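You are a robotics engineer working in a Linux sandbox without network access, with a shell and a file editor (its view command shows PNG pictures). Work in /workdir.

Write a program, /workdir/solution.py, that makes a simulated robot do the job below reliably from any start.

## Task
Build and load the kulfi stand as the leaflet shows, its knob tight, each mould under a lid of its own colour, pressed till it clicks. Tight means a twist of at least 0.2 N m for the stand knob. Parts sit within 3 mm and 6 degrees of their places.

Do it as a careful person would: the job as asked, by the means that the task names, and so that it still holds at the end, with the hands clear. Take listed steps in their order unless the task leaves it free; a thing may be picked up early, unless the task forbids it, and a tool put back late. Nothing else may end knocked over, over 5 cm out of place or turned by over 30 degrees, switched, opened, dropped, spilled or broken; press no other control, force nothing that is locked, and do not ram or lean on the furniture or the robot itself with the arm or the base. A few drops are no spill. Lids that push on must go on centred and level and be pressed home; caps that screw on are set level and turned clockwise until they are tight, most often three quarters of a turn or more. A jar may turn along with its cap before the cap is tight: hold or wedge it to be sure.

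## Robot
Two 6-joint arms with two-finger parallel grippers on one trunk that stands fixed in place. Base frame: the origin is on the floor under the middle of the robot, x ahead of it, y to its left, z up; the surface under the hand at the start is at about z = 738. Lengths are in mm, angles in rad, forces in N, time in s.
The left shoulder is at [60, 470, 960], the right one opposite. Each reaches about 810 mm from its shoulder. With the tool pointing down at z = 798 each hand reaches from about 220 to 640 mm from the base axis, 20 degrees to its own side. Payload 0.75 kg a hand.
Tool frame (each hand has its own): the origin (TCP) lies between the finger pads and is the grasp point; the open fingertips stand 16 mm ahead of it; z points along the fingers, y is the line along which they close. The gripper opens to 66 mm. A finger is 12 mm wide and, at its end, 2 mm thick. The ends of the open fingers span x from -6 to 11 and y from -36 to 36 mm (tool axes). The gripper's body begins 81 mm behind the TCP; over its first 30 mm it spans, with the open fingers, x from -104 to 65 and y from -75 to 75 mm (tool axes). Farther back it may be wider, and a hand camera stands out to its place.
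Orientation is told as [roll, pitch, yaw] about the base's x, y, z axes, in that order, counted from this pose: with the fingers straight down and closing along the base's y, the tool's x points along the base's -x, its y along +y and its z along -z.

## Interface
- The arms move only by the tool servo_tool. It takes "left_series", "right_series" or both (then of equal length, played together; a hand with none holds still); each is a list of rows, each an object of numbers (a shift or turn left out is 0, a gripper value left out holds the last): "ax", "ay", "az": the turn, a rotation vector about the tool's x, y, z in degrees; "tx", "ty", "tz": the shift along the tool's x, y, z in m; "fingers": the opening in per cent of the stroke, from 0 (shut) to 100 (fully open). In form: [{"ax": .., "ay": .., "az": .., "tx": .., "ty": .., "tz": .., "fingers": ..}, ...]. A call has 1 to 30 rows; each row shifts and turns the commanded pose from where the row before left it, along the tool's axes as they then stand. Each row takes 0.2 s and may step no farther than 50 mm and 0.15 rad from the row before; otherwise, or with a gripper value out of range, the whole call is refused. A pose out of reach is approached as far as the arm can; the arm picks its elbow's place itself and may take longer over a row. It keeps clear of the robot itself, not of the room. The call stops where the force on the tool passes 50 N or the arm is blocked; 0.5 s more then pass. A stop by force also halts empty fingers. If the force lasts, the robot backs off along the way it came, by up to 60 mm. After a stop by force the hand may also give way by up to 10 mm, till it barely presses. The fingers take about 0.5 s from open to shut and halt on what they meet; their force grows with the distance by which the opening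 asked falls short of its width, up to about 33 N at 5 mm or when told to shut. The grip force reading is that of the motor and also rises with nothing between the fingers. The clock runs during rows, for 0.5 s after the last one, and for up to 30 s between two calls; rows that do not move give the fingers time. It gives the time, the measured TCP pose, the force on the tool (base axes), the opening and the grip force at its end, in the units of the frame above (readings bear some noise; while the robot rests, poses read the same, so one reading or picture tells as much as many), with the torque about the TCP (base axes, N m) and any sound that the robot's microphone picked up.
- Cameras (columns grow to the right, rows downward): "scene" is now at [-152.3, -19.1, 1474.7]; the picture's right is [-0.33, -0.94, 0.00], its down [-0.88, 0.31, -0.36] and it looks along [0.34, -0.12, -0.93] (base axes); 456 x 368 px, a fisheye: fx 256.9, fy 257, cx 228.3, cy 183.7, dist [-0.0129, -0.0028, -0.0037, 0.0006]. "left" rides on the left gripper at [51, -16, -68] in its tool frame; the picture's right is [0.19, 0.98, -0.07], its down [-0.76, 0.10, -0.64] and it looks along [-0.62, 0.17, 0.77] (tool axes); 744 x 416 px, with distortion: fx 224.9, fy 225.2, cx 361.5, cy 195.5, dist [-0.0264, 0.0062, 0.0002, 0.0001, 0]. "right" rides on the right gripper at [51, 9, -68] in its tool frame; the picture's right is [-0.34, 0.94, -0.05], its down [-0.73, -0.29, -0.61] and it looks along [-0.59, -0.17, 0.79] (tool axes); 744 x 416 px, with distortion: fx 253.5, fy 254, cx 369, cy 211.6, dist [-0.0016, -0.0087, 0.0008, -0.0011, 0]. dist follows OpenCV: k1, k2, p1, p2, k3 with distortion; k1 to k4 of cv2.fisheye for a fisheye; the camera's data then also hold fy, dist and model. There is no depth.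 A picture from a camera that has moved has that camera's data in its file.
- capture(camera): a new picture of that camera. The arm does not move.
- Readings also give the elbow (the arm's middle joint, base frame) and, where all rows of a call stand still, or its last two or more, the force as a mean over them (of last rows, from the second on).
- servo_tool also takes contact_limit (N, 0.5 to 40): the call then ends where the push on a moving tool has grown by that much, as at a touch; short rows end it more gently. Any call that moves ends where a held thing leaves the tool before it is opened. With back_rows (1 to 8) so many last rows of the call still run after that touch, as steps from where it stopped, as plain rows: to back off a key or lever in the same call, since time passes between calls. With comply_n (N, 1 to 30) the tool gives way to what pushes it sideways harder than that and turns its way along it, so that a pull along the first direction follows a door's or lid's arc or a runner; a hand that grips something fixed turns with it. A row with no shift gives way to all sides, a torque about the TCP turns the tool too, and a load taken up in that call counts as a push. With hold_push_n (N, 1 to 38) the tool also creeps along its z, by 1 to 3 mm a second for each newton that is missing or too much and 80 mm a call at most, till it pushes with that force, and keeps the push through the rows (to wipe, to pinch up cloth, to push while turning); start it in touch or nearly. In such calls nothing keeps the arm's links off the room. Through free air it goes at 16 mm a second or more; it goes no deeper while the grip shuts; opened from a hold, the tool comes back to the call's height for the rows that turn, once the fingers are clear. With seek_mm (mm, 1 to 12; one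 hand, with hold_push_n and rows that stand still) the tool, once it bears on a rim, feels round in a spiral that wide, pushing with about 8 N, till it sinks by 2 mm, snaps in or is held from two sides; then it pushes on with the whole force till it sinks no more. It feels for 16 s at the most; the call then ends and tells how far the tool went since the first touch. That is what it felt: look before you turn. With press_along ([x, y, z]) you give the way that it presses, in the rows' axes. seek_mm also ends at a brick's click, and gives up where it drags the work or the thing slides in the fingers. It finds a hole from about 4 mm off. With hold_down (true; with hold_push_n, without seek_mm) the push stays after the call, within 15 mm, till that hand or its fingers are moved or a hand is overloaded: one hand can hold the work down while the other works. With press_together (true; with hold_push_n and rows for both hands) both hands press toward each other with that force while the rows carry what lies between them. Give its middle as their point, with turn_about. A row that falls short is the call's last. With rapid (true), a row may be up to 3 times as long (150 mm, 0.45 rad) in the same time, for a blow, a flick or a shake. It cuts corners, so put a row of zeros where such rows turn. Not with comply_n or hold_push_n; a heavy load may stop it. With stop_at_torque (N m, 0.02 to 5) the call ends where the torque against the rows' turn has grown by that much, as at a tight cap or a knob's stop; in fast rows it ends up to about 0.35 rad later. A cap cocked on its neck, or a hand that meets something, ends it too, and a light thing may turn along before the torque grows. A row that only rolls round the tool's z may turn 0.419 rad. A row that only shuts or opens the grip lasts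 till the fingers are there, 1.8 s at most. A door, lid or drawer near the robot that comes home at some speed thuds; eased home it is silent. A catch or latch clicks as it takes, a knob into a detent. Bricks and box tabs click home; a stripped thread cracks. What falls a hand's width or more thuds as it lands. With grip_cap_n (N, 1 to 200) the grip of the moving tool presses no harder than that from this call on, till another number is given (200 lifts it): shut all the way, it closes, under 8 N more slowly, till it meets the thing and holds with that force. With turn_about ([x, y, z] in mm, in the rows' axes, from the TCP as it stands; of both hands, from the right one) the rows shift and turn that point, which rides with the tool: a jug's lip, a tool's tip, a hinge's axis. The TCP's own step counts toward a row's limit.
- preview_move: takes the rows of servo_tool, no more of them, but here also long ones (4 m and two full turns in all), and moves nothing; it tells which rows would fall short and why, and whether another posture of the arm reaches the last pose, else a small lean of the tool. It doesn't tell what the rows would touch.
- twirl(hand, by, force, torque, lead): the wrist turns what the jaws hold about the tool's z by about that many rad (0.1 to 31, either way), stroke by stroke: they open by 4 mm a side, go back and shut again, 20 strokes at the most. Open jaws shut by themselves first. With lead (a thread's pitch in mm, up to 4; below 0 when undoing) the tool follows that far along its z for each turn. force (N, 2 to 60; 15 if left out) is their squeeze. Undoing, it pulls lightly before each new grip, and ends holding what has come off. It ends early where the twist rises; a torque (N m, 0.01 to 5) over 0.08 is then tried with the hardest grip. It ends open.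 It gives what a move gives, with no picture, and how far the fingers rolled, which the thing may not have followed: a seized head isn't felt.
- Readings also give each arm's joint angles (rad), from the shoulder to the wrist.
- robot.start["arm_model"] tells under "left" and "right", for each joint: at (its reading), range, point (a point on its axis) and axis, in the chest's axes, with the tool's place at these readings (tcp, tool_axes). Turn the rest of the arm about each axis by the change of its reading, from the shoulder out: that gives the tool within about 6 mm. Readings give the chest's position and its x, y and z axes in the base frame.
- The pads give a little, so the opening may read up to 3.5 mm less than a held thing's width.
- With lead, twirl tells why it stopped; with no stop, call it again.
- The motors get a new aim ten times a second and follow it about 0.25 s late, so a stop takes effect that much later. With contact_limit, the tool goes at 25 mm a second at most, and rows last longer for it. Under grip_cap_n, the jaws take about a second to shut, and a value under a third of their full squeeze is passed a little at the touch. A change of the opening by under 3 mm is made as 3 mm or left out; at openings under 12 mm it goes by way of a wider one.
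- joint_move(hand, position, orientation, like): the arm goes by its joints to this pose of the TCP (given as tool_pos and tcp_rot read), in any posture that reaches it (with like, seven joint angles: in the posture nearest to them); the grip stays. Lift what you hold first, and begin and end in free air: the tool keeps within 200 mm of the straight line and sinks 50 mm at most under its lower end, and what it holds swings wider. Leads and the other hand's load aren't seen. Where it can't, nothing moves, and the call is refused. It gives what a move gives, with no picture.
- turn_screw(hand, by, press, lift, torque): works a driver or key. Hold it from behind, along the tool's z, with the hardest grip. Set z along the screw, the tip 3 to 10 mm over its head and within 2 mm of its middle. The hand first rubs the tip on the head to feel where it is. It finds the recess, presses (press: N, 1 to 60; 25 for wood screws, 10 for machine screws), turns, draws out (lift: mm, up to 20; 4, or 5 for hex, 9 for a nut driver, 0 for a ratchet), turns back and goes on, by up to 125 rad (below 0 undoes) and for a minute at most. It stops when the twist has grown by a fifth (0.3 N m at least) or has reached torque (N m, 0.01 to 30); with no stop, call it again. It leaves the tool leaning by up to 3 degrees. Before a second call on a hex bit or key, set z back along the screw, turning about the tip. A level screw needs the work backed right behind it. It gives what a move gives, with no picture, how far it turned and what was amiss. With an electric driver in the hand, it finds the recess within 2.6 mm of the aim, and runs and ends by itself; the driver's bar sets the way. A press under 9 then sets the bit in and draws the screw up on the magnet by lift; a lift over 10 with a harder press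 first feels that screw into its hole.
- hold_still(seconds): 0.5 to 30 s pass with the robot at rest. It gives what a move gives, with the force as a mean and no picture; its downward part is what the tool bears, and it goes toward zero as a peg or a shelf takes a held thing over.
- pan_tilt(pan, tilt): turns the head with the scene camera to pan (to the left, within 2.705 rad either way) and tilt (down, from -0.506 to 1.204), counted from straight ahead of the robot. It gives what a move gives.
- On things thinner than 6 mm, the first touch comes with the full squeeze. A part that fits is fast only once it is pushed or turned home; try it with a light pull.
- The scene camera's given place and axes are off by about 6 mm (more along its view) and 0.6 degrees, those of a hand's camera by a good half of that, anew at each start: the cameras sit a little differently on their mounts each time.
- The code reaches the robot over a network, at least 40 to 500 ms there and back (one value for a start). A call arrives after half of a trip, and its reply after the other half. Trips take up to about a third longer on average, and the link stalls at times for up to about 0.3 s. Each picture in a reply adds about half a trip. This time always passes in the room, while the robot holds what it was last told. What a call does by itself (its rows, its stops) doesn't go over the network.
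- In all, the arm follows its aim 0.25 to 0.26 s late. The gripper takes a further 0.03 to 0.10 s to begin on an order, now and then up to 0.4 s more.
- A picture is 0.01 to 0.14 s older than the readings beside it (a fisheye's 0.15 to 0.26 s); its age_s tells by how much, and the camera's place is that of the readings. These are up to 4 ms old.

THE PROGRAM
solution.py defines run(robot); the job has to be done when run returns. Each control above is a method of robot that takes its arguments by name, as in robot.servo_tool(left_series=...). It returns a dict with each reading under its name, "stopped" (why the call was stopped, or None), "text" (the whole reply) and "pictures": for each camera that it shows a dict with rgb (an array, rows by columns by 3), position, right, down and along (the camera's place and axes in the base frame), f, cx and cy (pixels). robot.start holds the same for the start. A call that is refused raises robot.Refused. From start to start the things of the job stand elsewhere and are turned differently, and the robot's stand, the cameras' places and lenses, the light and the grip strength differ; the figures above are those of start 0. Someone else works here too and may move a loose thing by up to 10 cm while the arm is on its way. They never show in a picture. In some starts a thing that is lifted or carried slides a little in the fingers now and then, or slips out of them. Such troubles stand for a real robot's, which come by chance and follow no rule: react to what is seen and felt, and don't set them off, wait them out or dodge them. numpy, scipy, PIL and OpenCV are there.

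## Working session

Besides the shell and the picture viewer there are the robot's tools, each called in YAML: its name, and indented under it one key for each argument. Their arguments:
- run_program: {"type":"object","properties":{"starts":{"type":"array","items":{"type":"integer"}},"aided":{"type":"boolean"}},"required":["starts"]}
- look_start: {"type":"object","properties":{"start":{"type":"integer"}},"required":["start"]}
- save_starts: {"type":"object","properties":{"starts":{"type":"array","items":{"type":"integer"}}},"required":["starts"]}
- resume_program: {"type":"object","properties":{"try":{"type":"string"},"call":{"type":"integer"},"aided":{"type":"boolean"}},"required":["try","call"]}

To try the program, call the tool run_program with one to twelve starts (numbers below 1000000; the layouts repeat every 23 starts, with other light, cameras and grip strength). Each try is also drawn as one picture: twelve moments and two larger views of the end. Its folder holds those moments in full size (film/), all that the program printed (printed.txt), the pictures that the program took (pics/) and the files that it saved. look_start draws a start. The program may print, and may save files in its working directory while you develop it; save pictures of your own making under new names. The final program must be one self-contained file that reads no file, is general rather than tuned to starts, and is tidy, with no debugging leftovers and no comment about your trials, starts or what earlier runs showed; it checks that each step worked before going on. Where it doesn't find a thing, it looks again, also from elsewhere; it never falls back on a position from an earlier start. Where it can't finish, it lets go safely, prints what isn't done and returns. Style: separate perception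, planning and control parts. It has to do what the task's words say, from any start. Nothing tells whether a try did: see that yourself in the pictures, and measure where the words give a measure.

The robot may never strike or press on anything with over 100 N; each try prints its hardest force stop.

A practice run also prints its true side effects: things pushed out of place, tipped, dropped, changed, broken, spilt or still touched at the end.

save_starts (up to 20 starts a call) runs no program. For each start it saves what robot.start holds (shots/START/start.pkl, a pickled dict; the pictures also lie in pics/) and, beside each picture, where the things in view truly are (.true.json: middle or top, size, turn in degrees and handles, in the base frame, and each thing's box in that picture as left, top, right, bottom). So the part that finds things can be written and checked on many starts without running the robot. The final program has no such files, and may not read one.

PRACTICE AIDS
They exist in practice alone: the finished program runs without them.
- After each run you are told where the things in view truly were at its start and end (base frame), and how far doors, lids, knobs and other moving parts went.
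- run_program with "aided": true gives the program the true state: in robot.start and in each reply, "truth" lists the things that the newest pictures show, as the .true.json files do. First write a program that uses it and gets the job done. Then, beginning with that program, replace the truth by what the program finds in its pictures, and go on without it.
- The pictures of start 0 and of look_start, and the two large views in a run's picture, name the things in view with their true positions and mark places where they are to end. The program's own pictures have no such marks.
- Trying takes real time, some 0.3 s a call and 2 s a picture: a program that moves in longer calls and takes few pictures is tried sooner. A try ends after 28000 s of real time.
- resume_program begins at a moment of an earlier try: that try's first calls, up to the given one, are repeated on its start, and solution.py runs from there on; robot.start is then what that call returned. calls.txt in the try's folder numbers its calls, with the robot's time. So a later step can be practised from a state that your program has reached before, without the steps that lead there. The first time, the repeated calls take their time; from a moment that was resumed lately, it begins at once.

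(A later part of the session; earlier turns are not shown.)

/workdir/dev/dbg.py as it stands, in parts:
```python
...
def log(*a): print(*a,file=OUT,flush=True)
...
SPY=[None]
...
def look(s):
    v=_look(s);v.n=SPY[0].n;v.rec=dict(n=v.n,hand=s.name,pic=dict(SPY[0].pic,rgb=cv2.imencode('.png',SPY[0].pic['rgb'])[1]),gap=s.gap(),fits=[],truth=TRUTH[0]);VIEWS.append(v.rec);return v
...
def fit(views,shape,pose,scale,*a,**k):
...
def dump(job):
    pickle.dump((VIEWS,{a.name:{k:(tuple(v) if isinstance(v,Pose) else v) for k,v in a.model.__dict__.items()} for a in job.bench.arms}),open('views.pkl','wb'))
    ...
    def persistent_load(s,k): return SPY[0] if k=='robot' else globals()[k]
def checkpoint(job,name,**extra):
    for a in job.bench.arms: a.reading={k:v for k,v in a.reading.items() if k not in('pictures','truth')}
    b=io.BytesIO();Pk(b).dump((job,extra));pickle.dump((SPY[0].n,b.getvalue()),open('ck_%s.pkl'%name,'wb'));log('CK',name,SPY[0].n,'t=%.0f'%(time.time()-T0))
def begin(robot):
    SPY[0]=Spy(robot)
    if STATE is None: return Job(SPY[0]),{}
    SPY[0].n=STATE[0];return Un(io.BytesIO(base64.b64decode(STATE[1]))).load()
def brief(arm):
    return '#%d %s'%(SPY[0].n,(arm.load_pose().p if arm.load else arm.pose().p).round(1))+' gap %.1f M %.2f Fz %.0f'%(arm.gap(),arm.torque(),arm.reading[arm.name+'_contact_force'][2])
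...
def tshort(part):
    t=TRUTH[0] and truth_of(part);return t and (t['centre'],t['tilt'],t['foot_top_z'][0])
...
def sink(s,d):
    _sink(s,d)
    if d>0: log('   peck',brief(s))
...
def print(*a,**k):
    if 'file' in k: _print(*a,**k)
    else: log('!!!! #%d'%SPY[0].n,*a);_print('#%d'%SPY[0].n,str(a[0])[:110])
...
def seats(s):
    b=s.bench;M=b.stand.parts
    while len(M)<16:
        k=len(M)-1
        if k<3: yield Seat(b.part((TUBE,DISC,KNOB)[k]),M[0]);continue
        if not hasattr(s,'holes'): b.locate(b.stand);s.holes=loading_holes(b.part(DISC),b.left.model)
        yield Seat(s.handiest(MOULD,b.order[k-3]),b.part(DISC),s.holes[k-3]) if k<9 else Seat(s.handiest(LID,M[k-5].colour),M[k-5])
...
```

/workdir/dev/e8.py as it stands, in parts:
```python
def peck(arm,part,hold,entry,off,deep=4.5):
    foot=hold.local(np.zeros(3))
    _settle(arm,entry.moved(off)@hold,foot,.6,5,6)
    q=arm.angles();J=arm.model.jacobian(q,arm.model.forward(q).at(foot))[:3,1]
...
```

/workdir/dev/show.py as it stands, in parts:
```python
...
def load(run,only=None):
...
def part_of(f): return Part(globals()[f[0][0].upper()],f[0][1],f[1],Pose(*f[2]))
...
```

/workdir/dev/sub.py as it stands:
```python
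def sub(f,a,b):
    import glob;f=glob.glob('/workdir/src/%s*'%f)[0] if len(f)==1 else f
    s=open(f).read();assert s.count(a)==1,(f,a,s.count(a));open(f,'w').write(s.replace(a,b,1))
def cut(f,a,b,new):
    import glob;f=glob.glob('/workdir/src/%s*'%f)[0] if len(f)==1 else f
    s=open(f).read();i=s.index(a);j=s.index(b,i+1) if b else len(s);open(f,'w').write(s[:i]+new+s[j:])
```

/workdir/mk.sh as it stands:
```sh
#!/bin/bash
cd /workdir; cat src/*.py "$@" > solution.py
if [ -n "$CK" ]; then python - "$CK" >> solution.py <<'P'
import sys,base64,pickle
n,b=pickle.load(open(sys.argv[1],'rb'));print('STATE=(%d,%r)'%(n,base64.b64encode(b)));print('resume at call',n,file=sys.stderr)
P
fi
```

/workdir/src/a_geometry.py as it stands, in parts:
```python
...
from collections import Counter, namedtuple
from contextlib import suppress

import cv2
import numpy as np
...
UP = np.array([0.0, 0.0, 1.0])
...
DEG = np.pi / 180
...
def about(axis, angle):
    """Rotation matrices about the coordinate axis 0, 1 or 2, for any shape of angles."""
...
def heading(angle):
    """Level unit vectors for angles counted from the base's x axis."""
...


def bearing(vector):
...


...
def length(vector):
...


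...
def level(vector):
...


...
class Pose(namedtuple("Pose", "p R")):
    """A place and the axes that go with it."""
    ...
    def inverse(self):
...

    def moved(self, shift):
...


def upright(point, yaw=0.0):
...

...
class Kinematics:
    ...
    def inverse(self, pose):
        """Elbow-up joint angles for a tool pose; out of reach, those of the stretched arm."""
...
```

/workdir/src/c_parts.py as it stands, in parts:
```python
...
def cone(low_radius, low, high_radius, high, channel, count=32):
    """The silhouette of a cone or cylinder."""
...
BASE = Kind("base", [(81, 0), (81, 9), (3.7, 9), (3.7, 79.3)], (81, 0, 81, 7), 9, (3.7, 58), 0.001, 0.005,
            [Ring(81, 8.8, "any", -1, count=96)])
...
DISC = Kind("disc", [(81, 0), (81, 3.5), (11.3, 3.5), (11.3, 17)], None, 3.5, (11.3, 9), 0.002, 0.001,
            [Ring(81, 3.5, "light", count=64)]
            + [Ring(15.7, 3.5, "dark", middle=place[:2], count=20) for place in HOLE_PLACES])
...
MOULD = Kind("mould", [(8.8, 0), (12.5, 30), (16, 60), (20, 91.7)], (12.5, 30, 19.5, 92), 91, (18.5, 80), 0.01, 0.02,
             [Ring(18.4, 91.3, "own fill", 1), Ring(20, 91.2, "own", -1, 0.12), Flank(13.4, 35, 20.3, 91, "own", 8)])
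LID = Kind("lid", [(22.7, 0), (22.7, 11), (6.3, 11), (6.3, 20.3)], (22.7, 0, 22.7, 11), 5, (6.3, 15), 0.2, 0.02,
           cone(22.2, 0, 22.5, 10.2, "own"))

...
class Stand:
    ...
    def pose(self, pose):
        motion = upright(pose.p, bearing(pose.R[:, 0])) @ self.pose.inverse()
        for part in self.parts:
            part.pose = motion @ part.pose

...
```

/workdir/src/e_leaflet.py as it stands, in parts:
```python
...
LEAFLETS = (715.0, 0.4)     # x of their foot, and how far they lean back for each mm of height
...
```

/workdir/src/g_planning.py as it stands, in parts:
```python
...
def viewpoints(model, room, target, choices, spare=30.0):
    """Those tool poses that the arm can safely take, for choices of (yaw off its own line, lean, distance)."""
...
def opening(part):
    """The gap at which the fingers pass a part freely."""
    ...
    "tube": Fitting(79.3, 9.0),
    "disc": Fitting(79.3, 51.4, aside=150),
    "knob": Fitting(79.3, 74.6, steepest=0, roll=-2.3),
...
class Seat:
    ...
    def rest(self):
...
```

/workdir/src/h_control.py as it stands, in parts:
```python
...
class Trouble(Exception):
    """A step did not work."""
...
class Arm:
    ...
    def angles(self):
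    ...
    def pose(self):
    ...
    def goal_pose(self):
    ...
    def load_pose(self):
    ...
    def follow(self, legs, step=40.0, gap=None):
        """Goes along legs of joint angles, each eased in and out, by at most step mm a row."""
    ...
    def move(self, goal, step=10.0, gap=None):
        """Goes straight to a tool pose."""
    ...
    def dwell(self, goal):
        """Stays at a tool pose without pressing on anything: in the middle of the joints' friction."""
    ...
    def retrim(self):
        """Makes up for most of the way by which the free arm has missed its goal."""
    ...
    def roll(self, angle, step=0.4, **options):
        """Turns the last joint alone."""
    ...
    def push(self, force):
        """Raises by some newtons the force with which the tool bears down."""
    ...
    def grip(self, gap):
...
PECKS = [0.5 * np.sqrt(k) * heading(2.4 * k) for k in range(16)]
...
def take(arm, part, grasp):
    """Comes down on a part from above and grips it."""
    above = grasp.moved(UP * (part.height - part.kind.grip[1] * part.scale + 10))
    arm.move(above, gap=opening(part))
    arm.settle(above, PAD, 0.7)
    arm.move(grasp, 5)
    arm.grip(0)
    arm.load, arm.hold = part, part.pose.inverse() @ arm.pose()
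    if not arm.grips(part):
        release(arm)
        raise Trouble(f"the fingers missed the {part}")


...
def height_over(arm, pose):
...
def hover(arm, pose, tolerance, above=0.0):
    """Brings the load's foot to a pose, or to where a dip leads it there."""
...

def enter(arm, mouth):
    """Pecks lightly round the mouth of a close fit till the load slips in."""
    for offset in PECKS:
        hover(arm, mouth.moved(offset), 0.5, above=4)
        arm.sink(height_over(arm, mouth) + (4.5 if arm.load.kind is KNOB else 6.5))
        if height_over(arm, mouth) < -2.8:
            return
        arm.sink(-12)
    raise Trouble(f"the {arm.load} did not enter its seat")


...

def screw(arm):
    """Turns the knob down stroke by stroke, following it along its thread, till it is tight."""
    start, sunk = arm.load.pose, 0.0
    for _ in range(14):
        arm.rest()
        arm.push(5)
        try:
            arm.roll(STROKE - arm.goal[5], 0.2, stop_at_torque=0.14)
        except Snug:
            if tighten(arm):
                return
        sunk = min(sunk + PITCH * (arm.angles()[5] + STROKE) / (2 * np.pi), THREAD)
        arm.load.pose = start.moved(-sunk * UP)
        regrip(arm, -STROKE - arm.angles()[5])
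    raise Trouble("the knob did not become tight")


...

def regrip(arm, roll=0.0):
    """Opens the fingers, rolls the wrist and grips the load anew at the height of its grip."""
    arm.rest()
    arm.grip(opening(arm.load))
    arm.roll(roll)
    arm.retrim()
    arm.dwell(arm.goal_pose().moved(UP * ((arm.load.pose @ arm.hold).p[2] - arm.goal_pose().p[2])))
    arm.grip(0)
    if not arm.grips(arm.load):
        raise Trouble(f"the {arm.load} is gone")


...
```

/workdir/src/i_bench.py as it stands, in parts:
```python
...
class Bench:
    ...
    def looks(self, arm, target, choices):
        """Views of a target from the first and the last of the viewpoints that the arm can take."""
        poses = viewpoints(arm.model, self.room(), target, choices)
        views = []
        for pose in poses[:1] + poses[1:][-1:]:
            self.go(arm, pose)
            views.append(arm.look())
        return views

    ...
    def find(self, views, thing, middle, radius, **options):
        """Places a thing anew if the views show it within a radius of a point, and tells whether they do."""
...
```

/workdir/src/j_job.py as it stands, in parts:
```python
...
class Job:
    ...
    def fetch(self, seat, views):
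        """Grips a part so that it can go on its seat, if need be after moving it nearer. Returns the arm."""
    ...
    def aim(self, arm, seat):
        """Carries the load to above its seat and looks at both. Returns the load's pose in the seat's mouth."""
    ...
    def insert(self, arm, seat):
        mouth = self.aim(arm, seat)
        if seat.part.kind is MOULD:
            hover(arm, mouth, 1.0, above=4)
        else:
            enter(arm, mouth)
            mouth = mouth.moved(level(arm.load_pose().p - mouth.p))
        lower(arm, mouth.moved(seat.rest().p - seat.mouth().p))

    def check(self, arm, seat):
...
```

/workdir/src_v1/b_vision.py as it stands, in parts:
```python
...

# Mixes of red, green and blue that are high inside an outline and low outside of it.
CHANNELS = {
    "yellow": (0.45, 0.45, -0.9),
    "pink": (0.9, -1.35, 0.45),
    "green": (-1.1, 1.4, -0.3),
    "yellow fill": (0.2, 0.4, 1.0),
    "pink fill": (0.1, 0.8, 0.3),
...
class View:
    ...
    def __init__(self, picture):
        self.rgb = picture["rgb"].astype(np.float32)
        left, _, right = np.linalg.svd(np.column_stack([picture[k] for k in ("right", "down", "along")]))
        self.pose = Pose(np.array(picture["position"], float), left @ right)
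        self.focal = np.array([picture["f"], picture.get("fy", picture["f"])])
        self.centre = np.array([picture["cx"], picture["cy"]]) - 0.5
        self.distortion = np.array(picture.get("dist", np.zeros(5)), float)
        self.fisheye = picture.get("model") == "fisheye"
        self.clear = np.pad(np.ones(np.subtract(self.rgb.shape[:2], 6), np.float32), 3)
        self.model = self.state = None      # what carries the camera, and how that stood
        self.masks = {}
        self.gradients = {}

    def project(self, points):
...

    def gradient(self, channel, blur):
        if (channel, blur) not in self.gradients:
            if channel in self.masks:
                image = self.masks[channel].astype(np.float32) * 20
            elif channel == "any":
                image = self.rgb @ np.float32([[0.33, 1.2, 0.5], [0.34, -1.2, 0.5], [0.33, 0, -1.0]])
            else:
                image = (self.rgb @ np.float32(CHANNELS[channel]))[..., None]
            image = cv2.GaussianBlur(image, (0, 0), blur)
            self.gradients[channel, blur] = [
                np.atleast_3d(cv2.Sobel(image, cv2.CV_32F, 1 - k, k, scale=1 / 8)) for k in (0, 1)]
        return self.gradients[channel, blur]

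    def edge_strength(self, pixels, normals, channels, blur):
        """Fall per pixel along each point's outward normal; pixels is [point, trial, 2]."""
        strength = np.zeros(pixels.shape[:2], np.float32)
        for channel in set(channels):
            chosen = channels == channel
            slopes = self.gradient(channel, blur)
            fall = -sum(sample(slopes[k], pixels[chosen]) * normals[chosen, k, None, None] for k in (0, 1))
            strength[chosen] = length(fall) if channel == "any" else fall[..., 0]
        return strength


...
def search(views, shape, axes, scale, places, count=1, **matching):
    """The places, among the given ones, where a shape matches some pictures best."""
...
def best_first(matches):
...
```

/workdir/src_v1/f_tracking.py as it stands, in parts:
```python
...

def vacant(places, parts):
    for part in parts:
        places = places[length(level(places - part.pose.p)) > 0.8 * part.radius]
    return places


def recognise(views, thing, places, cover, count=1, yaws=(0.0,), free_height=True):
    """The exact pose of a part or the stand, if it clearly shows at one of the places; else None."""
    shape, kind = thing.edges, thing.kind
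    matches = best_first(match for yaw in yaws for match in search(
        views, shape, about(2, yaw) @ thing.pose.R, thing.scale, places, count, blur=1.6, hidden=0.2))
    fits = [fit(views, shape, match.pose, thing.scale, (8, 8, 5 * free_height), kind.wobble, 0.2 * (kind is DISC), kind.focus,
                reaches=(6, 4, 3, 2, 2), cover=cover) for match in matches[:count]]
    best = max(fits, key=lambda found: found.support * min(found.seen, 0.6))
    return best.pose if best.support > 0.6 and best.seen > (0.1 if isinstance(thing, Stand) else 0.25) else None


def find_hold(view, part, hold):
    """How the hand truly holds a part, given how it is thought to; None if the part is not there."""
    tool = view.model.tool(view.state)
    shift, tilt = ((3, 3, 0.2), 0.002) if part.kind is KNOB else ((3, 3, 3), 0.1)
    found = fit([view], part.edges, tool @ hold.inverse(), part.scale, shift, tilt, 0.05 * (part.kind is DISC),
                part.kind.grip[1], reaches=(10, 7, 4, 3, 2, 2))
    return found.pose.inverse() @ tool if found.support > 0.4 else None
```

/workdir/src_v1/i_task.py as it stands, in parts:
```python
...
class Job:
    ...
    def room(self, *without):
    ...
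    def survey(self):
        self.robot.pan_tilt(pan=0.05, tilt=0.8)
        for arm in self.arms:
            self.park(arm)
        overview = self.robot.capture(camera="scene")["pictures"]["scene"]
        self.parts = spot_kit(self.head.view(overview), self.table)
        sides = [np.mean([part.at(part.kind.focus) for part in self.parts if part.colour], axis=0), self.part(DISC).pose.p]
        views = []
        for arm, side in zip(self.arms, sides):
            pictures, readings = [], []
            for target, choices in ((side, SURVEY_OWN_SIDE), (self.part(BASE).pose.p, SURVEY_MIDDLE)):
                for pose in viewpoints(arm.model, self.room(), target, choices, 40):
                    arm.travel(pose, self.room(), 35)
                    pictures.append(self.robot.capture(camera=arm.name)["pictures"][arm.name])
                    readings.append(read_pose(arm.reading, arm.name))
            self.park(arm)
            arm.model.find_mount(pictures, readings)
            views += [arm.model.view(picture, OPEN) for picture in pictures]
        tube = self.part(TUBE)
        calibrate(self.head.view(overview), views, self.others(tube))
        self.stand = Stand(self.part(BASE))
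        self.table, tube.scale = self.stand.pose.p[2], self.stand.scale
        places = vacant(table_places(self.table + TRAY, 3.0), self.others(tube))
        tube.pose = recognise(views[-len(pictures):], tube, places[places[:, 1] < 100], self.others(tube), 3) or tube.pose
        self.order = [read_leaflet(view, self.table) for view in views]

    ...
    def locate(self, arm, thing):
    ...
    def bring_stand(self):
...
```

```bash
cd /workdir && sed -n '/screw r/,$p' runs/028_start3/out.txt | cut -c1-130 | head -9; echo; grep -v "sup 0.[0-3]\|settle\|^CK\|regrip" runs/028_start12/out.txt | uniq | sed -n '/take r/,/#436/p' | grep -v "stand \[[0-9]*, " | cut -c1-125 | sed 's/recognise //; s/ calls//' | head -90
```

```text
  screw r 62 calls #266 [312.7  20.  818.4] gap 26.9 M 0.45 Fz 4
  done ([317.0, 16.0, 833.0], 0, 820.0) ([317.0, 16.0, 788.0], 0, 745.0)
  fit recognise stand [276, 279] sup 0.69 seen 0.58 p [314.1  17.6 742.7] d [ 0.3  0.4 -2.1] ax [0.1 0.3]
  fit recognise stand [276, 279] sup 0.69 seen 0.58 p [314.1  17.6 742.7] d [-1.8  0.4 -2.1] ax [0.1 0.3]
  fit recognise stand [276, 279] sup 0.69 seen 0.58 p [314.1  17.6 742.7] d [-0.7  1.4 -2.1] ax [0.1 0.3]
  fit recognise stand [282, 285] sup 0.76 seen 0.45 p [314.2  17.5 742.5] d [-0.8 -0.  -2.3] ax [0.2 0.2]
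  fit recognise stand [282, 285] sup 0.76 seen 0.45 p [314.2  17.5 742.6] d [-0.8 -0.  -2.3] ax [0.2 0.2]
  fit recognise stand [282, 285] sup 0.39 seen 0.27 p [218.3  69.7 743.5] d [ 0.8 -0.3 -1.3] ax [ 0. -0.]
  fit recognise stand [290, 293] sup 0.72 seen 0.29 p [313.5  15.2 742.7] d [ 1.   2.7 -2.1] ax [-0.  -0.3]

  take r 4 #101 [ 466.6 -116.6  752.8] gap 22.1 M 0.02 Fz 4 lean 1 T ([457.0, -116.0, 780.0], 0, 756.0)
  fit find_hold tube [104] sup 0.90 seen 0.74 p [326.6  25.3 854.6] d [-1.9  0.6  1.7] ax [-0.4  0.2]
  fit stand [104] sup 0.91 seen 0.60 p [327.3  25.8 744.3] d [-0.8 -0.4  0. ] ax [ 0. -0.]
   peck #106 [326.5  25.5 830. ] gap 22.1 M 0.00 Fz 5
  enter r 2 #106 [326.5  25.5 830. ] gap 22.1 M 0.00 Fz 5 to [327.3  25.8 834. ]
  lower r 1 #107 [327.1  26.2 824.9] gap 22.1 M 0.02 Fz 13 to [326.5  25.5 754.5]
!!!! #107 Fitting the tube: the tube stuck on its way down.
  fit find_hold tube [120] sup 0.90 seen 0.72 p [326.5  27.7 854.4] d [-0.1 -0.1  0.5] ax [ 0.1 -0.2]
  fit stand [120] sup 0.96 seen 0.59 p [327.1  26.  744.3] d [-0.9 -0.1  0. ] ax [ 0. -0.]
   peck #124 [326.7  24.8 825.8] gap 22.1 M -0.04 Fz -1
  enter r 4 #124 [326.7  24.8 825.8] gap 22.1 M -0.04 Fz -1 to [327.1  26.  834. ]
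  lower r 1 #125 [327.6  26.7 825.5] gap 22.1 M 0.03 Fz 6 to [326.7  24.8 754.5]
!!!! #125 Fitting the tube: the tube stuck on its way down.
  fit find_hold tube [138] sup 0.89 seen 0.71 p [327.4  26.  853.5] d [-0.   0.1 -0.6] ax [ 0.8 -0. ]
  fit stand [138] sup 0.93 seen 0.60 p [327.4  26.1 744.1] d [-0.4 -0.3  0. ] ax [ 0. -0.]
   peck #143 [327.   25.  826.6] gap 22.0 M 0.06 Fz -1
  enter r 5 #143 [327.   25.  826.6] gap 22.0 M 0.06 Fz -1 to [327.4  26.1 833.8]
  lower r 1 #144 [327.   26.4 824.5] gap 22.0 M -0.03 Fz 5 to [327.   25.  754.3]
!!!! #144 Fitting the tube: the tube stuck on its way down.
  fit find_hold tube [147] sup 0.90 seen 0.72 p [ 300.9 -118.5  775.3] d [0.2 0.2 0.2] ax [-0.3 -0.6]
  lower r 3 #150 [ 302.2 -117.4  746.5] gap 22.0 M 0.06 Fz 17 to [ 300.  -120.   744.7]
  fit tube [167, 170] sup 0.88 seen 1.00 p [ 302.4 -117.2  745.1] d [-0.1  0.3  0.5] ax [ 0.2 -0.2]
  fit tube [173] sup 0.93 seen 1.00 p [ 302.2 -117.3  745.8] d [-0.2 -0.1  0.6] ax [ 0.  -0.3]
  fit tube [167, 170, 173] sup 0.89 seen 1.00 p [ 302.4 -117.1  745.2] d [ 0.2  0.2 -0.6] ax [ 0.  -0.3]
  take r 7 #180 [ 302.4 -117.1  745.2] gap 22.0 M -0.01 Fz 6 lean 0 T ([292.0, -117.0, 772.0], 0, 748.0)
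  fit find_hold tube [183] sup 0.91 seen 0.71 p [326.   25.7 855.1] d [-1.8  0.8  1.3] ax [-0.6  0.1]
  fit stand [183] sup 0.91 seen 0.60 p [327.2  25.6 744.2] d [-0.4 -0.6  0. ] ax [ 0. -0.]
   peck #188 [326.5  24.6 828.1] gap 21.9 M 0.06 Fz 2
  enter r 5 #188 [326.5  24.6 828.1] gap 21.9 M 0.06 Fz 2 to [327.2  25.6 833.9]
  lower r 1 #189 [327.2  26.4 824.6] gap 21.9 M 0.06 Fz 4 to [326.5  24.6 754.4]
!!!! #189 Fitting the tube: the tube stuck on its way down.
  fit find_hold tube [202] sup 0.89 seen 0.71 p [326.6  25.3 854.1] d [-0.2 -0.1  0.3] ax [ 0.4 -0. ]
  fit stand [202] sup 0.91 seen 0.60 p [327.   25.7 744. ] d [-0.5 -0.2  0. ] ax [ 0. -0.]
   peck #207 [326.6  24.6 828.3] gap 21.9 M 0.04 Fz 2
  enter r 5 #207 [326.6  24.6 828.3] gap 21.9 M 0.04 Fz 2 to [327.   25.7 833.7]
  lower r 1 #208 [326.7  26.2 824.8] gap 21.9 M -0.01 Fz 5 to [326.6  24.6 754.2]
!!!! #208 Fitting the tube: the tube stuck on its way down.
  fit find_hold tube [221] sup 0.91 seen 0.72 p [327.2  25.7 853.6] d [ 0.1  0.1 -0.1] ax [ 0.2 -0.2]
  fit stand [221] sup 0.91 seen 0.60 p [326.8  25.5 744.2] d [-0.5 -0.3  0. ] ax [ 0. -0.]
   peck #223 [326.5  25.8 829.6] gap 21.9 M 0.00 Fz 5
  enter r 2 #223 [326.5  25.8 829.6] gap 21.9 M 0.00 Fz 5 to [326.8  25.5 833.9]
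  lower r 1 #224 [327.1  26.3 824.7] gap 21.9 M 0.01 Fz 13 to [326.5  25.8 754.4]
!!!! #224 Fitting the tube: the tube stuck on its way down.
  fit find_hold tube [227] sup 0.91 seen 0.71 p [ 300.5 -118.3  775. ] d [ 0.2  0.1 -0.1] ax [ 0.  -0.1]
  lower r 3 #230 [ 302.7 -116.2  746.4] gap 21.8 M 0.03 Fz 19 to [ 300.  -120.   744.7]
  fit tube [247, 250] sup 0.88 seen 1.00 p [ 302.4 -116.6  745.2] d [-0.1  0.9  0.5] ax [ 0.2 -0.2]
  fit tube [253] sup 0.97 seen 1.00 p [ 302.7 -116.5  745.7] d [0.3 0.1 0.5] ax [-0.  -0.3]
  fit tube [247, 250, 253] sup 0.91 seen 1.00 p [ 302.7 -116.5  745.3] d [-0.1  0.  -0.4] ax [ 0.1 -0.3]
  take r 5 #258 [ 302.7 -116.5  745.3] gap 21.7 M 0.03 Fz 5 lean 1 T ([292.0, -116.0, 772.0], 0, 748.0)
  fit find_hold tube [261] sup 0.84 seen 0.70 p [326.5  26.1 855.2] d [-1.7  0.8  0.7] ax [-0.2  0.3]
  fit stand [261] sup 0.91 seen 0.60 p [326.8  25.6 744.2] d [-0.5 -0.4  0. ] ax [ 0. -0.]
   peck #263 [326.4  24.6 825.9] gap 21.7 M 0.00 Fz -2
  enter r 2 #263 [326.4  24.6 825.9] gap 21.7 M 0.00 Fz -2 to [326.8  25.6 833.9]
  lower r 6 #269 [326.9  26.1 756.8] gap 21.7 M -0.01 Fz 17 to [326.4  24.6 754.4]
  fit stand [274] sup 0.94 seen 0.68 p [326.9  25.8 744.2] d [0.1 0.1 0. ] ax [ 0. -0.]
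  fit tube [274] sup 0.96 seen 0.71 p [326.5  26.  757.5] d [-0.4 -0.8  3.1] ax [-0.2 -0.3]
  done ([318.0, 26.0, 782.0], 0, 758.0) ([318.0, 25.0, 793.0], 0, 748.0)
===== 2 disc t=644
  fit disc [277, 280] sup 1.00 seen 0.93 p [ 637.2 -136.1  752.2] d [0.7 0.5 0.1] ax [ 0.3 -0.1]
  fit disc [277, 280] sup 1.00 seen 0.93 p [ 637.2 -136.1  752.2] d [ 0.7 -1.5  0.1] ax [ 0.3 -0.1]
  fit disc [277, 280] sup 1.00 seen 0.93 p [ 637.2 -136.1  752.2] d [-1.3  0.5  0.1] ax [ 0.3 -0.1]
  fit disc [283] sup 1.00 seen 0.78 p [ 637.3 -136.1  752.1] d [-0.9 -0.  -0.1] ax [ 0.4 -0.1]
  fit disc [277, 280, 283] sup 1.00 seen 0.88 p [ 637.3 -136.1  752. ] d [-0.  0. -0.] ax [ 0.4 -0.1]
  take r 5 #288 [ 637.3 -136.1  752. ] gap 23.2 M -0.06 Fz 5 lean 20 T ([628.0, -135.0, 766.0], 0, 756.0)
  fit find_hold disc [291] sup 0.86 seen 0.53 p [454.2 -49.1 853. ] d [-2.   1.   0.4] ax [0.3 0.3]
  fit stand [291] sup 0.50 seen 0.27 p [328.4  24.3 744.2] d [-0.9  1.   0. ] ax [ 0.  -0.2]
  fit stand [291] sup 0.52 seen 0.25 p [365.6  50.3 744.2] d [-3.8 -8.   0. ] ax [-0. -0.]
  fit stand [291] sup 0.55 seen 0.24 p [365.2  50.4 744.2] d [-4.2 -7.8  0. ] ax [-0. -0.]
  fit stand [291] sup 0.52 seen 0.25 p [365.6  50.3 744.2] d [-3.8 -8.   0. ] ax [-0. -0.]
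!!!! #291 Fitting the disc: the stand is no longer where it was.
  fit find_hold disc [304] sup 0.84 seen 0.53 p [454.6 -50.9 850.7] d [-0. -0. -0.] ax [0.7 0.3]
  fit stand [304] sup 0.51 seen 0.31 p [327.4  25.8 742.7] d [ 0.2 -0.3  0. ] ax [ 0.  -0.2]
!!!! #304 Fitting the disc: the stand is no longer where it was.
  fit find_hold disc [317] sup 0.82 seen 0.53 p [455.5 -50.2 848.8] d [-0. -0.  0.] ax [0.4 0.2]
  fit stand [317] sup 0.63 seen 0.32 p [327.6  25.7 742.6] d [ 0.6 -0.2  0. ] ax [ 0.  -0.2]
   peck #324 [326.4  25.2 827.2] gap 23.2 M 0.02 Fz 2
  enter r 5 #324 [326.4  25.2 827.2] gap 23.2 M 0.02 Fz 2 to [327.6  25.7 832.3]
  lower r 3 #327 [327.2  26.7 804.4] gap 23.2 M 0.01 Fz 20 to [326.4  25.2 800.8]
  fit stand [332] sup 1.00 seen 0.03 p [337.2  39.7 742.6] d [4.6 1.5 0. ] ax [0. 0.]
  fit disc [332] sup 0.75 seen 0.70 p [327.3  25.9 804.6] d [-3.3 -0.8  3.8] ax [ 0.1 -0. ]
  done ([318.0, 26.0, 816.0], 0, 806.0) ([318.0, 25.0, 793.0], 0, 748.0)
===== 3 knob t=788
  fit knob [335, 338] sup 0.75 seen 1.00 p [ 449.9 -177.1  752. ] d [ 0.6 -0.1 -1.8] ax [-0.  0.]
  fit knob [341] sup 0.74 seen 1.00 p [ 448.8 -177.2  755.1] d [-2.1 -1.1  3.1] ax [-0.  0.]
  fit knob [335, 338, 341] sup 0.73 seen 1.00 p [ 449.9 -177.1  752. ] d [ 0.1  0.2 -3.1] ax [-0.   0.1]
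  take r 4 #345 [ 449.9 -177.1  752. ] gap 28.4 M 0.05 Fz 4 lean 0 T ([441.0, -176.0, 770.0], 0, 756.0)
  fit find_hold knob [349] sup 0.68 seen 0.66 p [325.9  24.1 853.2] d [-0.4 -1.   0.2] ax [0.5 0.2]
  fit stand [349] sup 0.86 seen 0.31 p [327.8  25.1 742.6] d [ 0.2 -0.7  0. ] ax [ 0.2 -0.1]
   peck #351 [328.1  25.1 831.2] gap 28.4 M -0.02 Fz 5
   peck #357 [326.9  27.2 834.5] gap 28.4 M 0.04 Fz 14
```

```bash
cd /workdir/dev && grep "lid \[" ../runs/028_start0/out.txt | grep -v "sup 0.[0-3]" | head -12 | cut -c1-130; python show.py 028_start0 250 4 484 487 490 624 627 627r 484r 487r && cp ../v/a.png ../v/b.png && python show.py 028_start12 500 1 291f
```

```text
  fit recognise yellow lid [484, 487] sup 0.64 seen 1.00 p [438.6 172.4 747.1] d [-0.1  0.3  0.7] ax [  2.5 -13.9]
  fit recognise yellow lid [490] sup 1.00 seen 1.00 p [439.5 172.4 744.3] d [ 1.  -1.  -2.8] ax [-4.7 -1.3]
  fit recognise yellow lid [484, 487, 490] sup 0.94 seen 1.00 p [439.2 172.3 744.5] d [-0.3  0.9  0.2] ax [ 0.1 -0.4]
  fit find_hold yellow lid [498] sup 0.86 seen 0.61 p [319.7  18.4 855.8] d [ 1.7 -1.3  1.9] ax [-6.1  4.3]
  fit recognise pink lid [518, 521] sup 0.61 seen 1.00 p [423.6 253.7 746.8] d [-0.4 -0.3  1.1] ax [  3.5 -13.3]
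  fit recognise pink lid [524] sup 1.00 seen 1.00 p [424.  253.9 745. ] d [ 0.4 -0.9 -1.8] ax [-3.1 -1.7]
  fit recognise pink lid [518, 521, 524] sup 0.94 seen 1.00 p [424.1 253.8 744.4] d [ 0.2  0.9 -0.6] ax [-0.4 -0.2]
  fit find_hold pink lid [534] sup 0.82 seen 0.61 p [279.4  -4.1 857.9] d [ 0.8 -0.7  2. ] ax [-1.8 -0.8]
  fit recognise green lid [555, 558] sup 0.89 seen 1.00 p [404.6 419.2 736.1] d [-1.9 -0.7 -0.2] ax [2.  0.4]
  fit recognise green lid [561] sup 0.89 seen 1.00 p [404.7 419.3 735.6] d [ 0.1  0.2 -0.5] ax [7.1 1.1]
  fit recognise green lid [555, 558, 561] sup 0.87 seen 1.00 p [404.6 419.2 736.1] d [-0.1 -0.1  0.5] ax [1.9 0.4]
  fit find_hold green lid [571] sup 0.95 seen 0.61 p [309.6  -0.2 862.2] d [ 0.5  0.9 -0.2] ax [-1.3 -0.3]
```

View /workdir/v/b.png

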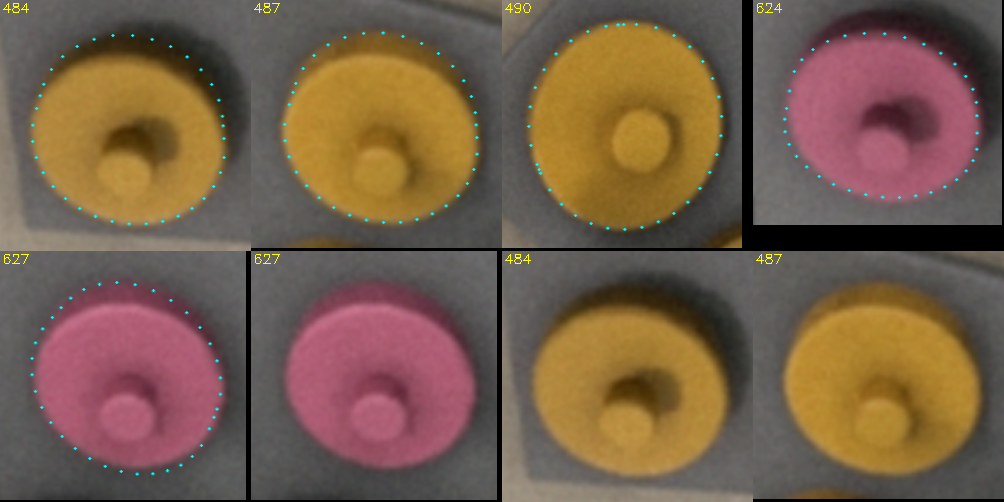

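View /workdir/v/a.png

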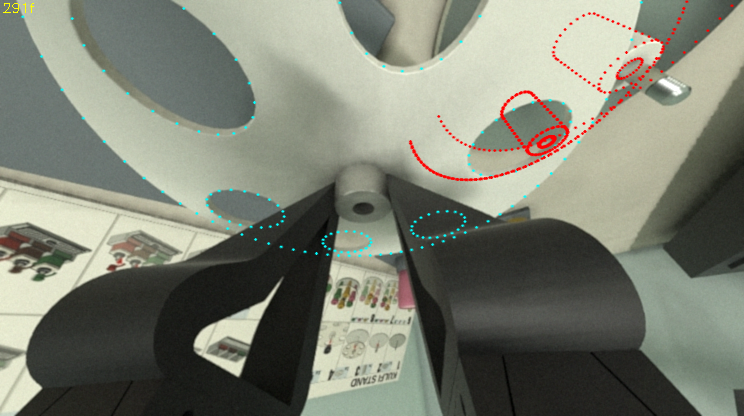

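```bash
cd /workdir/dev && python - <<'E'
from sub import *
sub('a','from contextlib import suppress\n','from contextlib import suppress\nfrom functools import lru_cache\n')
sub('b','        self.gradients = {}\n','')
cut('b','    def gradient(','    def edge_strength','''    @lru_cache(maxsize=36)
    def gradient(self, channel, blur):
        if channel in self.masks:
            image = self.masks[channel].astype(np.float32) * 20
        elif channel == "any":
            image = cv2.transform(self.rgb, np.float32([[0.33, 0.34, 0.33], [1.2, -1.2, 0], [0.5, 0.5, -1.0]]))
        else:
            image = cv2.transform(self.rgb, np.float32([CHANNELS[channel.removesuffix(" hue")]]))
        if channel.endswith(" hue"):
            image *= 130 / (cv2.transform(self.rgb, np.float32([CHANNELS["light"]])) + 30)
        image = cv2.GaussianBlur(image, (0, 0), blur)
        return [np.atleast_3d(cv2.Sobel(image, cv2.CV_32F, 1 - k, k, scale=1 / 8)) for k in (0, 1)]

''')
sub('b','# Mixes of red, green and blue that are high inside an outline and low outside of it.\n','''# Mixes of red, green and blue that are high inside an outline and low outside of it. With "hue" after
# its name, a mix is taken relative to the brightness, so that it holds in the shade too.
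''')
sub('c','''        motion = upright(pose.p, bearing(pose.R[:, 0])) @ self.pose.inverse()
        for part in self.parts:
            part.pose = motion @ part.pose''','''        before, after = (upright(end.p, bearing(end.R[:, 0])) for end in (self.pose, pose))
        for part in self.parts:
            part.pose = after @ before.inverse() @ part.pose''')
E
cat > t12.py <<'E'
from show import *
import re
for run in sys.argv[1:]:
    L=[l for l in open(f'/workdir/runs/{run}/out.txt') if re.search(r'lid \[\d+, \d+, \d+\]',l) or 'find_hold' in l and 'lid' in l]
    for l in L:
        ns=eval(re.search(r'\[.*?\]',l).group(0));V,M=load(run,ns);vs=[V[n] for n in ns];p=part_of([f for f in vs[-1].rec['fits'] if f[0][0]=='lid'][-1])
        out=[]
        for ch in ('',' hue'):
            sh=cone(22.2,0,22.5,10.2,p.colour+ch)
            if len(ns)==1: f=fit(vs,sh,p.pose,p.scale,(3,3,3),.1,0,15,reaches=(10,7,4,3,2,2));out.append('%.2f %s %s'%(f.support,(f.pose.p-p.pose.p).round(1),(f.pose.R[:2,2]/DEG).round(0)));continue
            for R in (np.eye(3),about(0,.25)):
                f=fit(vs[:2],sh,Pose(p.pose.p+[1,0,1.5],R),p.scale,(8,8,5),.2,0,5,reaches=(6,4,3,2,2));out.append('%.2f z%.1f %s'%(f.support,f.pose.p[2]-p.pose.p[2],(f.pose.R[:2,2]/DEG).round(0)))
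        print(ns[-1],p.colour,(p.pose.R[:2,2]/DEG).round(0),'|',' | '.join(out))
E
python t12.py 028_start0 026_start9
```

```text
490 yellow [ 0. -0.] | 0.67 z2.5 [  2. -13.] | 0.68 z2.6 [  2. -14.] | 0.96 z0.2 [ 1. -1.] | 0.94 z0.2 [ 1. -1.]
498 yellow [-6.  4.] | 0.82 [0.1 0.  0.3] [-7.  5.] | 0.68 [ 0.6 -1.5 -2.9] [-8. 10.]
524 pink [-0. -0.] | 0.60 z2.4 [  4. -13.] | 0.60 z2.4 [  3. -13.] | 0.96 z0.2 [ 0. -1.] | 0.94 z0.2 [ 0. -1.]
534 yellow [ 0. -0.] | 0.60 [ 2.7 -2.6 -2. ] [  7. -10.] | 0.88 [ 0.  -0.3 -1.5] [-1.  0.]
561 green [2. 0.] | 0.89 z0.0 [2. 0.] | 0.89 z0.0 [2. 0.] | 0.90 z-0.3 [3. 2.] | 0.89 z-0.3 [3. 2.]
571 pink [0. 0.] | 0.70 [-1.7 -2.9  1.9] [3. 2.] | 0.40 [-2.5 11.  10.5] [ 11. -17.]
596 yellow [-0. -1.] | 0.65 z2.8 [  3. -14.] | 0.65 z2.8 [  3. -14.] | 0.97 z0.1 [ 1. -2.] | 0.96 z0.1 [ 1. -2.]
606 green [ 0. -0.] | 0.67 [ 1.1 -2.9  2.2] [ -8. -11.] | 0.68 [ 0.1 -2.1  0.9] [ -4. -14.]
654 pink [ 0. -1.] | 0.68 z2.5 [  4. -13.] | 0.68 z2.5 [  4. -13.] | 0.96 z0.3 [ 0. -2.] | 0.96 z0.3 [ 0. -2.]
663 yellow [ 0. -0.] | 0.64 [ 1.6 -0.2 -2.4] [-6. -6.] | 0.58 [3.7 3.3 3.6] [-7. -8.]
806 pink [-1. -0.] | 0.77 [-0.   0.   0.2] [-1. -1.] | 0.77 [ 0.6 -0.  -1.4] [-1.  1.]
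363 pink [-0.  0.] | 0.94 z-0.1 [-0.  0.] | 0.58 z3.0 [  5. -14.] | 1.00 z0.1 [-1. -0.] | 1.00 z0.1 [-1. -1.]
371 pink [ 1. -1.] | 0.91 [-0.  0.  0.] [ 1. -1.] | 0.95 [-0.5 -0.3  0.3] [4. 0.]
415 pink [ 0. -0.] | 0.87 [-0.  -0.   0.1] [ 0. -0.] | 0.91 [ 0.  -0.2 -0.6] [-1.  0.]
426 pink [ 6. -6.] | 0.80 [-0.2  0.1  0.6] [ 7. -7.] | 0.76 [ 0.1 -0.  -0.1] [ 7. -6.]
440 yellow [ -2. -12.] | 0.97 z-0.2 [ -1. -11.] | 0.97 z-0.2 [ -1. -11.] | 0.90 z-0.2 [ -1. -12.] | 0.90 z-0.2 [ -1. -12.]
449 pink [0. 0.] | 0.50 [-0.3 -0.3  0.1] [ 1. -0.] | 0.67 [-0.1 -0.1  0. ] [ 1. -0.]
456 yellow [14.  0.] | 0.80 [-0.1 -0.   0. ] [15.  0.] | 0.80 [-0.3 -0.1  0.2] [16.  1.]
467 yellow [ 7. -7.] | 0.90 [-0.1  0.1  0.2] [ 7. -8.] | 0.80 [ 0.7  0.1 -1.4] [  1. -11.]
481 green [-10.   2.] | 0.90 z0.1 [-10.   2.] | 0.58 z2.5 [ -4. -10.] | 0.90 z-0.2 [-11.   4.] | 0.90 z-0.2 [-11.   3.]
490 yellow [ 0. -0.] | 0.70 [-1.5 -0.4  1.1] [ 4. -0.] | 0.70 [-1.8 -0.1  1.8] [ 7. -3.]
499 green [11. -8.] | 0.90 [ 0.1  0.1 -0. ] [ 10. -10.] | 0.90 [ 0.4 -0.1 -0.9] [  9. -10.]
510 green [ 9. -7.] | 0.90 [-0.1  0.1  0.3] [ 9. -8.] | 0.90 [ 0.2 -0.  -0.6] [ 8. -9.]
```

```bash
cd /workdir/dev && python - <<'E'
from sub import *
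sub('c','cone(22.2, 0, 22.5, 10.2, "own"))','cone(22.2, 0, 22.5, 10.2, "own hue"))')
cut('f','def vacant','def find_hold','''def vacant(places, parts):
    places = places[(places[:, 0] > 200) & (places[:, 0] < LEAFLETS[0] + 15)]
    for part in parts:
        places = places[length(level(places - part.pose.p)) > 0.8 * part.radius]
    return places


def recognise(views, thing, places, cover, count=1, yaws=(0.0,), free_height=True):
    """The exact pose of a part or the stand, if it shows at one of the places; else None.
    Away from where it was, it has to show more clearly."""
    shape, kind = thing.edges, thing.kind
    matches = best_first(match for yaw in yaws for match in search(
        views, shape, about(2, yaw) @ thing.pose.R, thing.scale, places, count, blur=1.6, hidden=0.2))
    fits = [fit(views, shape, match.pose, thing.scale, (8, 8, 5 * free_height), kind.wobble, 0.2 * (kind is DISC),
                kind.focus, reaches=(6, 4, 3, 2, 2), cover=cover) for match in matches[:count]]
    best = max(fits, key=lambda found: found.support * min(found.seen, 0.6))
    unmoved = length(level(best.pose.p - thing.pose.p)) < 3
    clear = best.support > (0.48 if unmoved else 0.6) and best.seen > (0.1 if isinstance(thing, Stand) else 0.25)
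    return best.pose if clear else None


''')
sub('g','aside=150','aside=185')
cut('h','def enter','def screw','''def peck(arm, pose, depth):
    """Dips the load through a pose and tells how far below that it got."""
    hover(arm, pose, 0.5, above=4)
    arm.sink(height_over(arm, pose) + depth)
    return -height_over(arm, pose)


def enter(arm, mouth):
    """Feels for the rim of a close fit, then pecks round its middle till the load slips in.
    Returns the mouth as felt."""
    mouth = mouth.moved(-UP * peck(arm, mouth.moved(3.5 * (mouth @ arm.hold).R[:, 1]), 4))
    for offset in PECKS:
        arm.sink(-12)
        if peck(arm, mouth.moved(offset), 5.5) > 2.5:
            return mouth.moved(level(arm.load_pose().p - mouth.p))
    raise Trouble(f"the {arm.load} did not enter its seat")


def lower(arm, rest):
    """Lowers the load by stages, and checks that something bears it at the right height."""
    start = height_over(arm, rest)
    for height in np.linspace(start, -7, 2 + int(abs(start + 7) / 14))[1:]:
        arm.move(rest.moved(height * UP) @ arm.hold, 5)
        if height_over(arm, rest) > max(height, 0) + 7:
            raise Trouble(f"the {arm.load} stuck on its way down")
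    if height_over(arm, rest) < -4.5:
        raise Trouble(f"nothing bears the {arm.load}")
    arm.load.pose = rest


''')
cut('h','def regrip','    arm.grip(0)','''def regrip(arm, roll=0.0):
    """Opens the fingers, rolls the wrist and grips the load anew."""
    arm.rest()
    arm.grip(opening(arm.load))
    arm.roll(roll)
    arm.retrim()
    arm.dwell(Pose((arm.load.pose @ arm.hold).p, arm.goal_pose().R))
''')
cut('i','        """Views of a target from the first','        views = []','''        """Views of a target from the first and the last of the viewpoints; from farther off where need be."""
        for farther in range(0, 161, 40):
            poses = viewpoints(arm.model, self.room(), target, np.add(choices, [0, 0, farther]))
            if len(poses) > len(choices) / 2:
                break
''')
cut('j','        mouth = self.aim(arm, seat)','    def check','''        mouth = self.aim(arm, seat)
        if seat.part.kind is MOULD:
            hover(arm, mouth, 1.0, above=4)
        else:
            mouth = enter(arm, mouth)
        lower(arm, mouth.moved(seat.rest().p - seat.mouth().p))

''')
E
cat > e17.py <<'E'
def run(robot):
    job,X=begin(robot);b=job.bench;SPY[0].t=0
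    try:
        seat=next(job.seats());job.bring_stand();arm=job.fetch(seat,b.locate(seat.part));mouth0=job.aim(arm,seat);checkpoint(job,'aim',mouth=mouth0)
        def st(t): log('    ',t,(arm.load_pose().p-m.p).round(1),brief(arm))
        for mode in ('circle','twist','zig','push','circle','twist','zig'):
            log('==',mode);m=enter(arm,mouth0);arm.move(m.moved(-17*UP)@arm.hold,5);st('down')
            z=height_over(arm,m)
            if z>-14:
                P=m.moved((z-4)*UP)
                if mode=='circle':
                    for r in (1.5,3,5):
                        arm.follow([[arm.model.angles(P.moved(r*heading(a))@arm.hold) for a in np.arange(0,6.4,.5)]+[arm.model.angles(P@arm.hold)]],4);st(r)
                        if height_over(arm,m)<z-2: break
                if mode=='twist':
                    for a in (.2,-.2,.2,0):
                        arm.move(P@upright(np.zeros(3),a)@arm.hold,15);st(a)
                        if height_over(arm,m)<z-2: break
                if mode=='zig':
                    for a in (0,180,90,270,45,225):
                        arm.move(P.moved(P.R@heading(a*DEG)*4)@arm.hold,4);st(a)
                        if height_over(arm,m)<z-2: break
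                if mode=='push':
                    arm.rest()
                    for a in range(5,30,5):
                        arm.push(5);st(a)
                        if height_over(arm,m)<z-2: break
                    arm.rest()
            arm.move(m.moved(22*UP)@arm.hold,5);v=arm.look();arm.hold=find_hold(v,seat.part,arm.hold) or arm.hold;seat.part.pose=arm.load_pose();b.find([v],b.stand,b.stand.pose.p,25,free_height=False);mouth0=Pose(seat.mouth().p,mouth0.R);log(tshort(seat.part),tshort(b.part(BASE)))
    except Exception: log(traceback.format_exc())
    dump(job)
E
cd ..; CK=runs/028_start12/ck_1.pkl ./mk.sh dev/dbg.py dev/e17.py
```

```text
resume at call 58
```

resume_program:
  try: "028_start12"
  call: 58
  aided: true

```text
start 12: the program ran to its end; ended at 455 s after 140 calls; force stops 0; side effects: kulfi spacer is still touched; picture: runs/029_start12/film.png
truly, at the start (base frame, mm): kulfi stand base middle [480.0, 103.0, 793.0], turned -61.0 degrees; spacer tube middle [458.0, -117.0, 780.0], turned 38.0 degrees; mould holder disc middle [628.0, -136.0, 766.0], turned 5.0 degrees; pistachio kulfi mould middle [635.0, 443.0, 808.0], turned 114.0 degrees; rose kulfi mould middle [621.0, 284.0, 808.0], turned -41.0 degrees; mango kulfi mould middle [554.0, 370.0, 808.0], turned 95.0 degrees; pistachio kulfi mould middle [547.0, 290.0, 808.0], turned -34.0 degrees; rose kulfi mould middle [628.0, 364.0, 808.0], turned 58.0 degrees; mango kulfi mould middle [561.0, 450.0, 808.0], turned 129.0 degrees; stand knob middle [441.0, -178.0, 770.0], turned -148.0 degrees; green mould lid middle [408.0, 512.0, 766.0], turned -1.0 degrees; pink mould lid middle [488.0, 378.0, 768.0], turned -51.0 degrees; yellow mould lid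 middle [470.0, 309.0, 768.0], turned 147.0 degrees; green mould lid middle [496.0, 446.0, 768.0], turned -103.0 degrees; pink mould lid middle [412.0, 369.0, 768.0], turned -75.0 degrees; yellow mould lid middle [400.0, 293.0, 768.0], turned -168.0 degrees
truly, at the end (base frame, mm): kulfi stand base middle [319.0, 26.0, 793.0], turned -53.0 degrees; spacer tube middle [317.0, 24.0, 882.0], turned 50.0 degrees; mould holder disc middle [628.0, -136.0, 766.0], turned 5.0 degrees; pistachio kulfi mould middle [635.0, 443.0, 808.0], turned 114.0 degrees; rose kulfi mould middle [621.0, 284.0, 808.0], turned -41.0 degrees; mango kulfi mould middle [554.0, 370.0, 808.0], turned 95.0 degrees; pistachio kulfi mould middle [547.0, 290.0, 808.0], turned -34.0 degrees; rose kulfi mould middle [628.0, 364.0, 808.0], turned 58.0 degrees; mango kulfi mould middle [561.0, 450.0, 808.0], turned 129.0 degrees; stand knob middle [441.0, -178.0, 770.0], turned -148.0 degrees; green mould lid middle [408.0, 512.0, 766.0], turned -1.0 degrees; pink mould lid middle [488.0, 378.0, 768.0], turned -51.0 degrees; yellow mould lid middle [470.0, 309.0, 768.0], turned 147.0 degrees; green mould lid middle [496.0, 446.0, 768.0], turned -103.0 degrees; pink mould lid middle [412.0, 369.0, 768.0], turned -75.0 degrees; yellow mould lid middle [400.0, 293.0, 768.0], turned -168.0 degrees
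```

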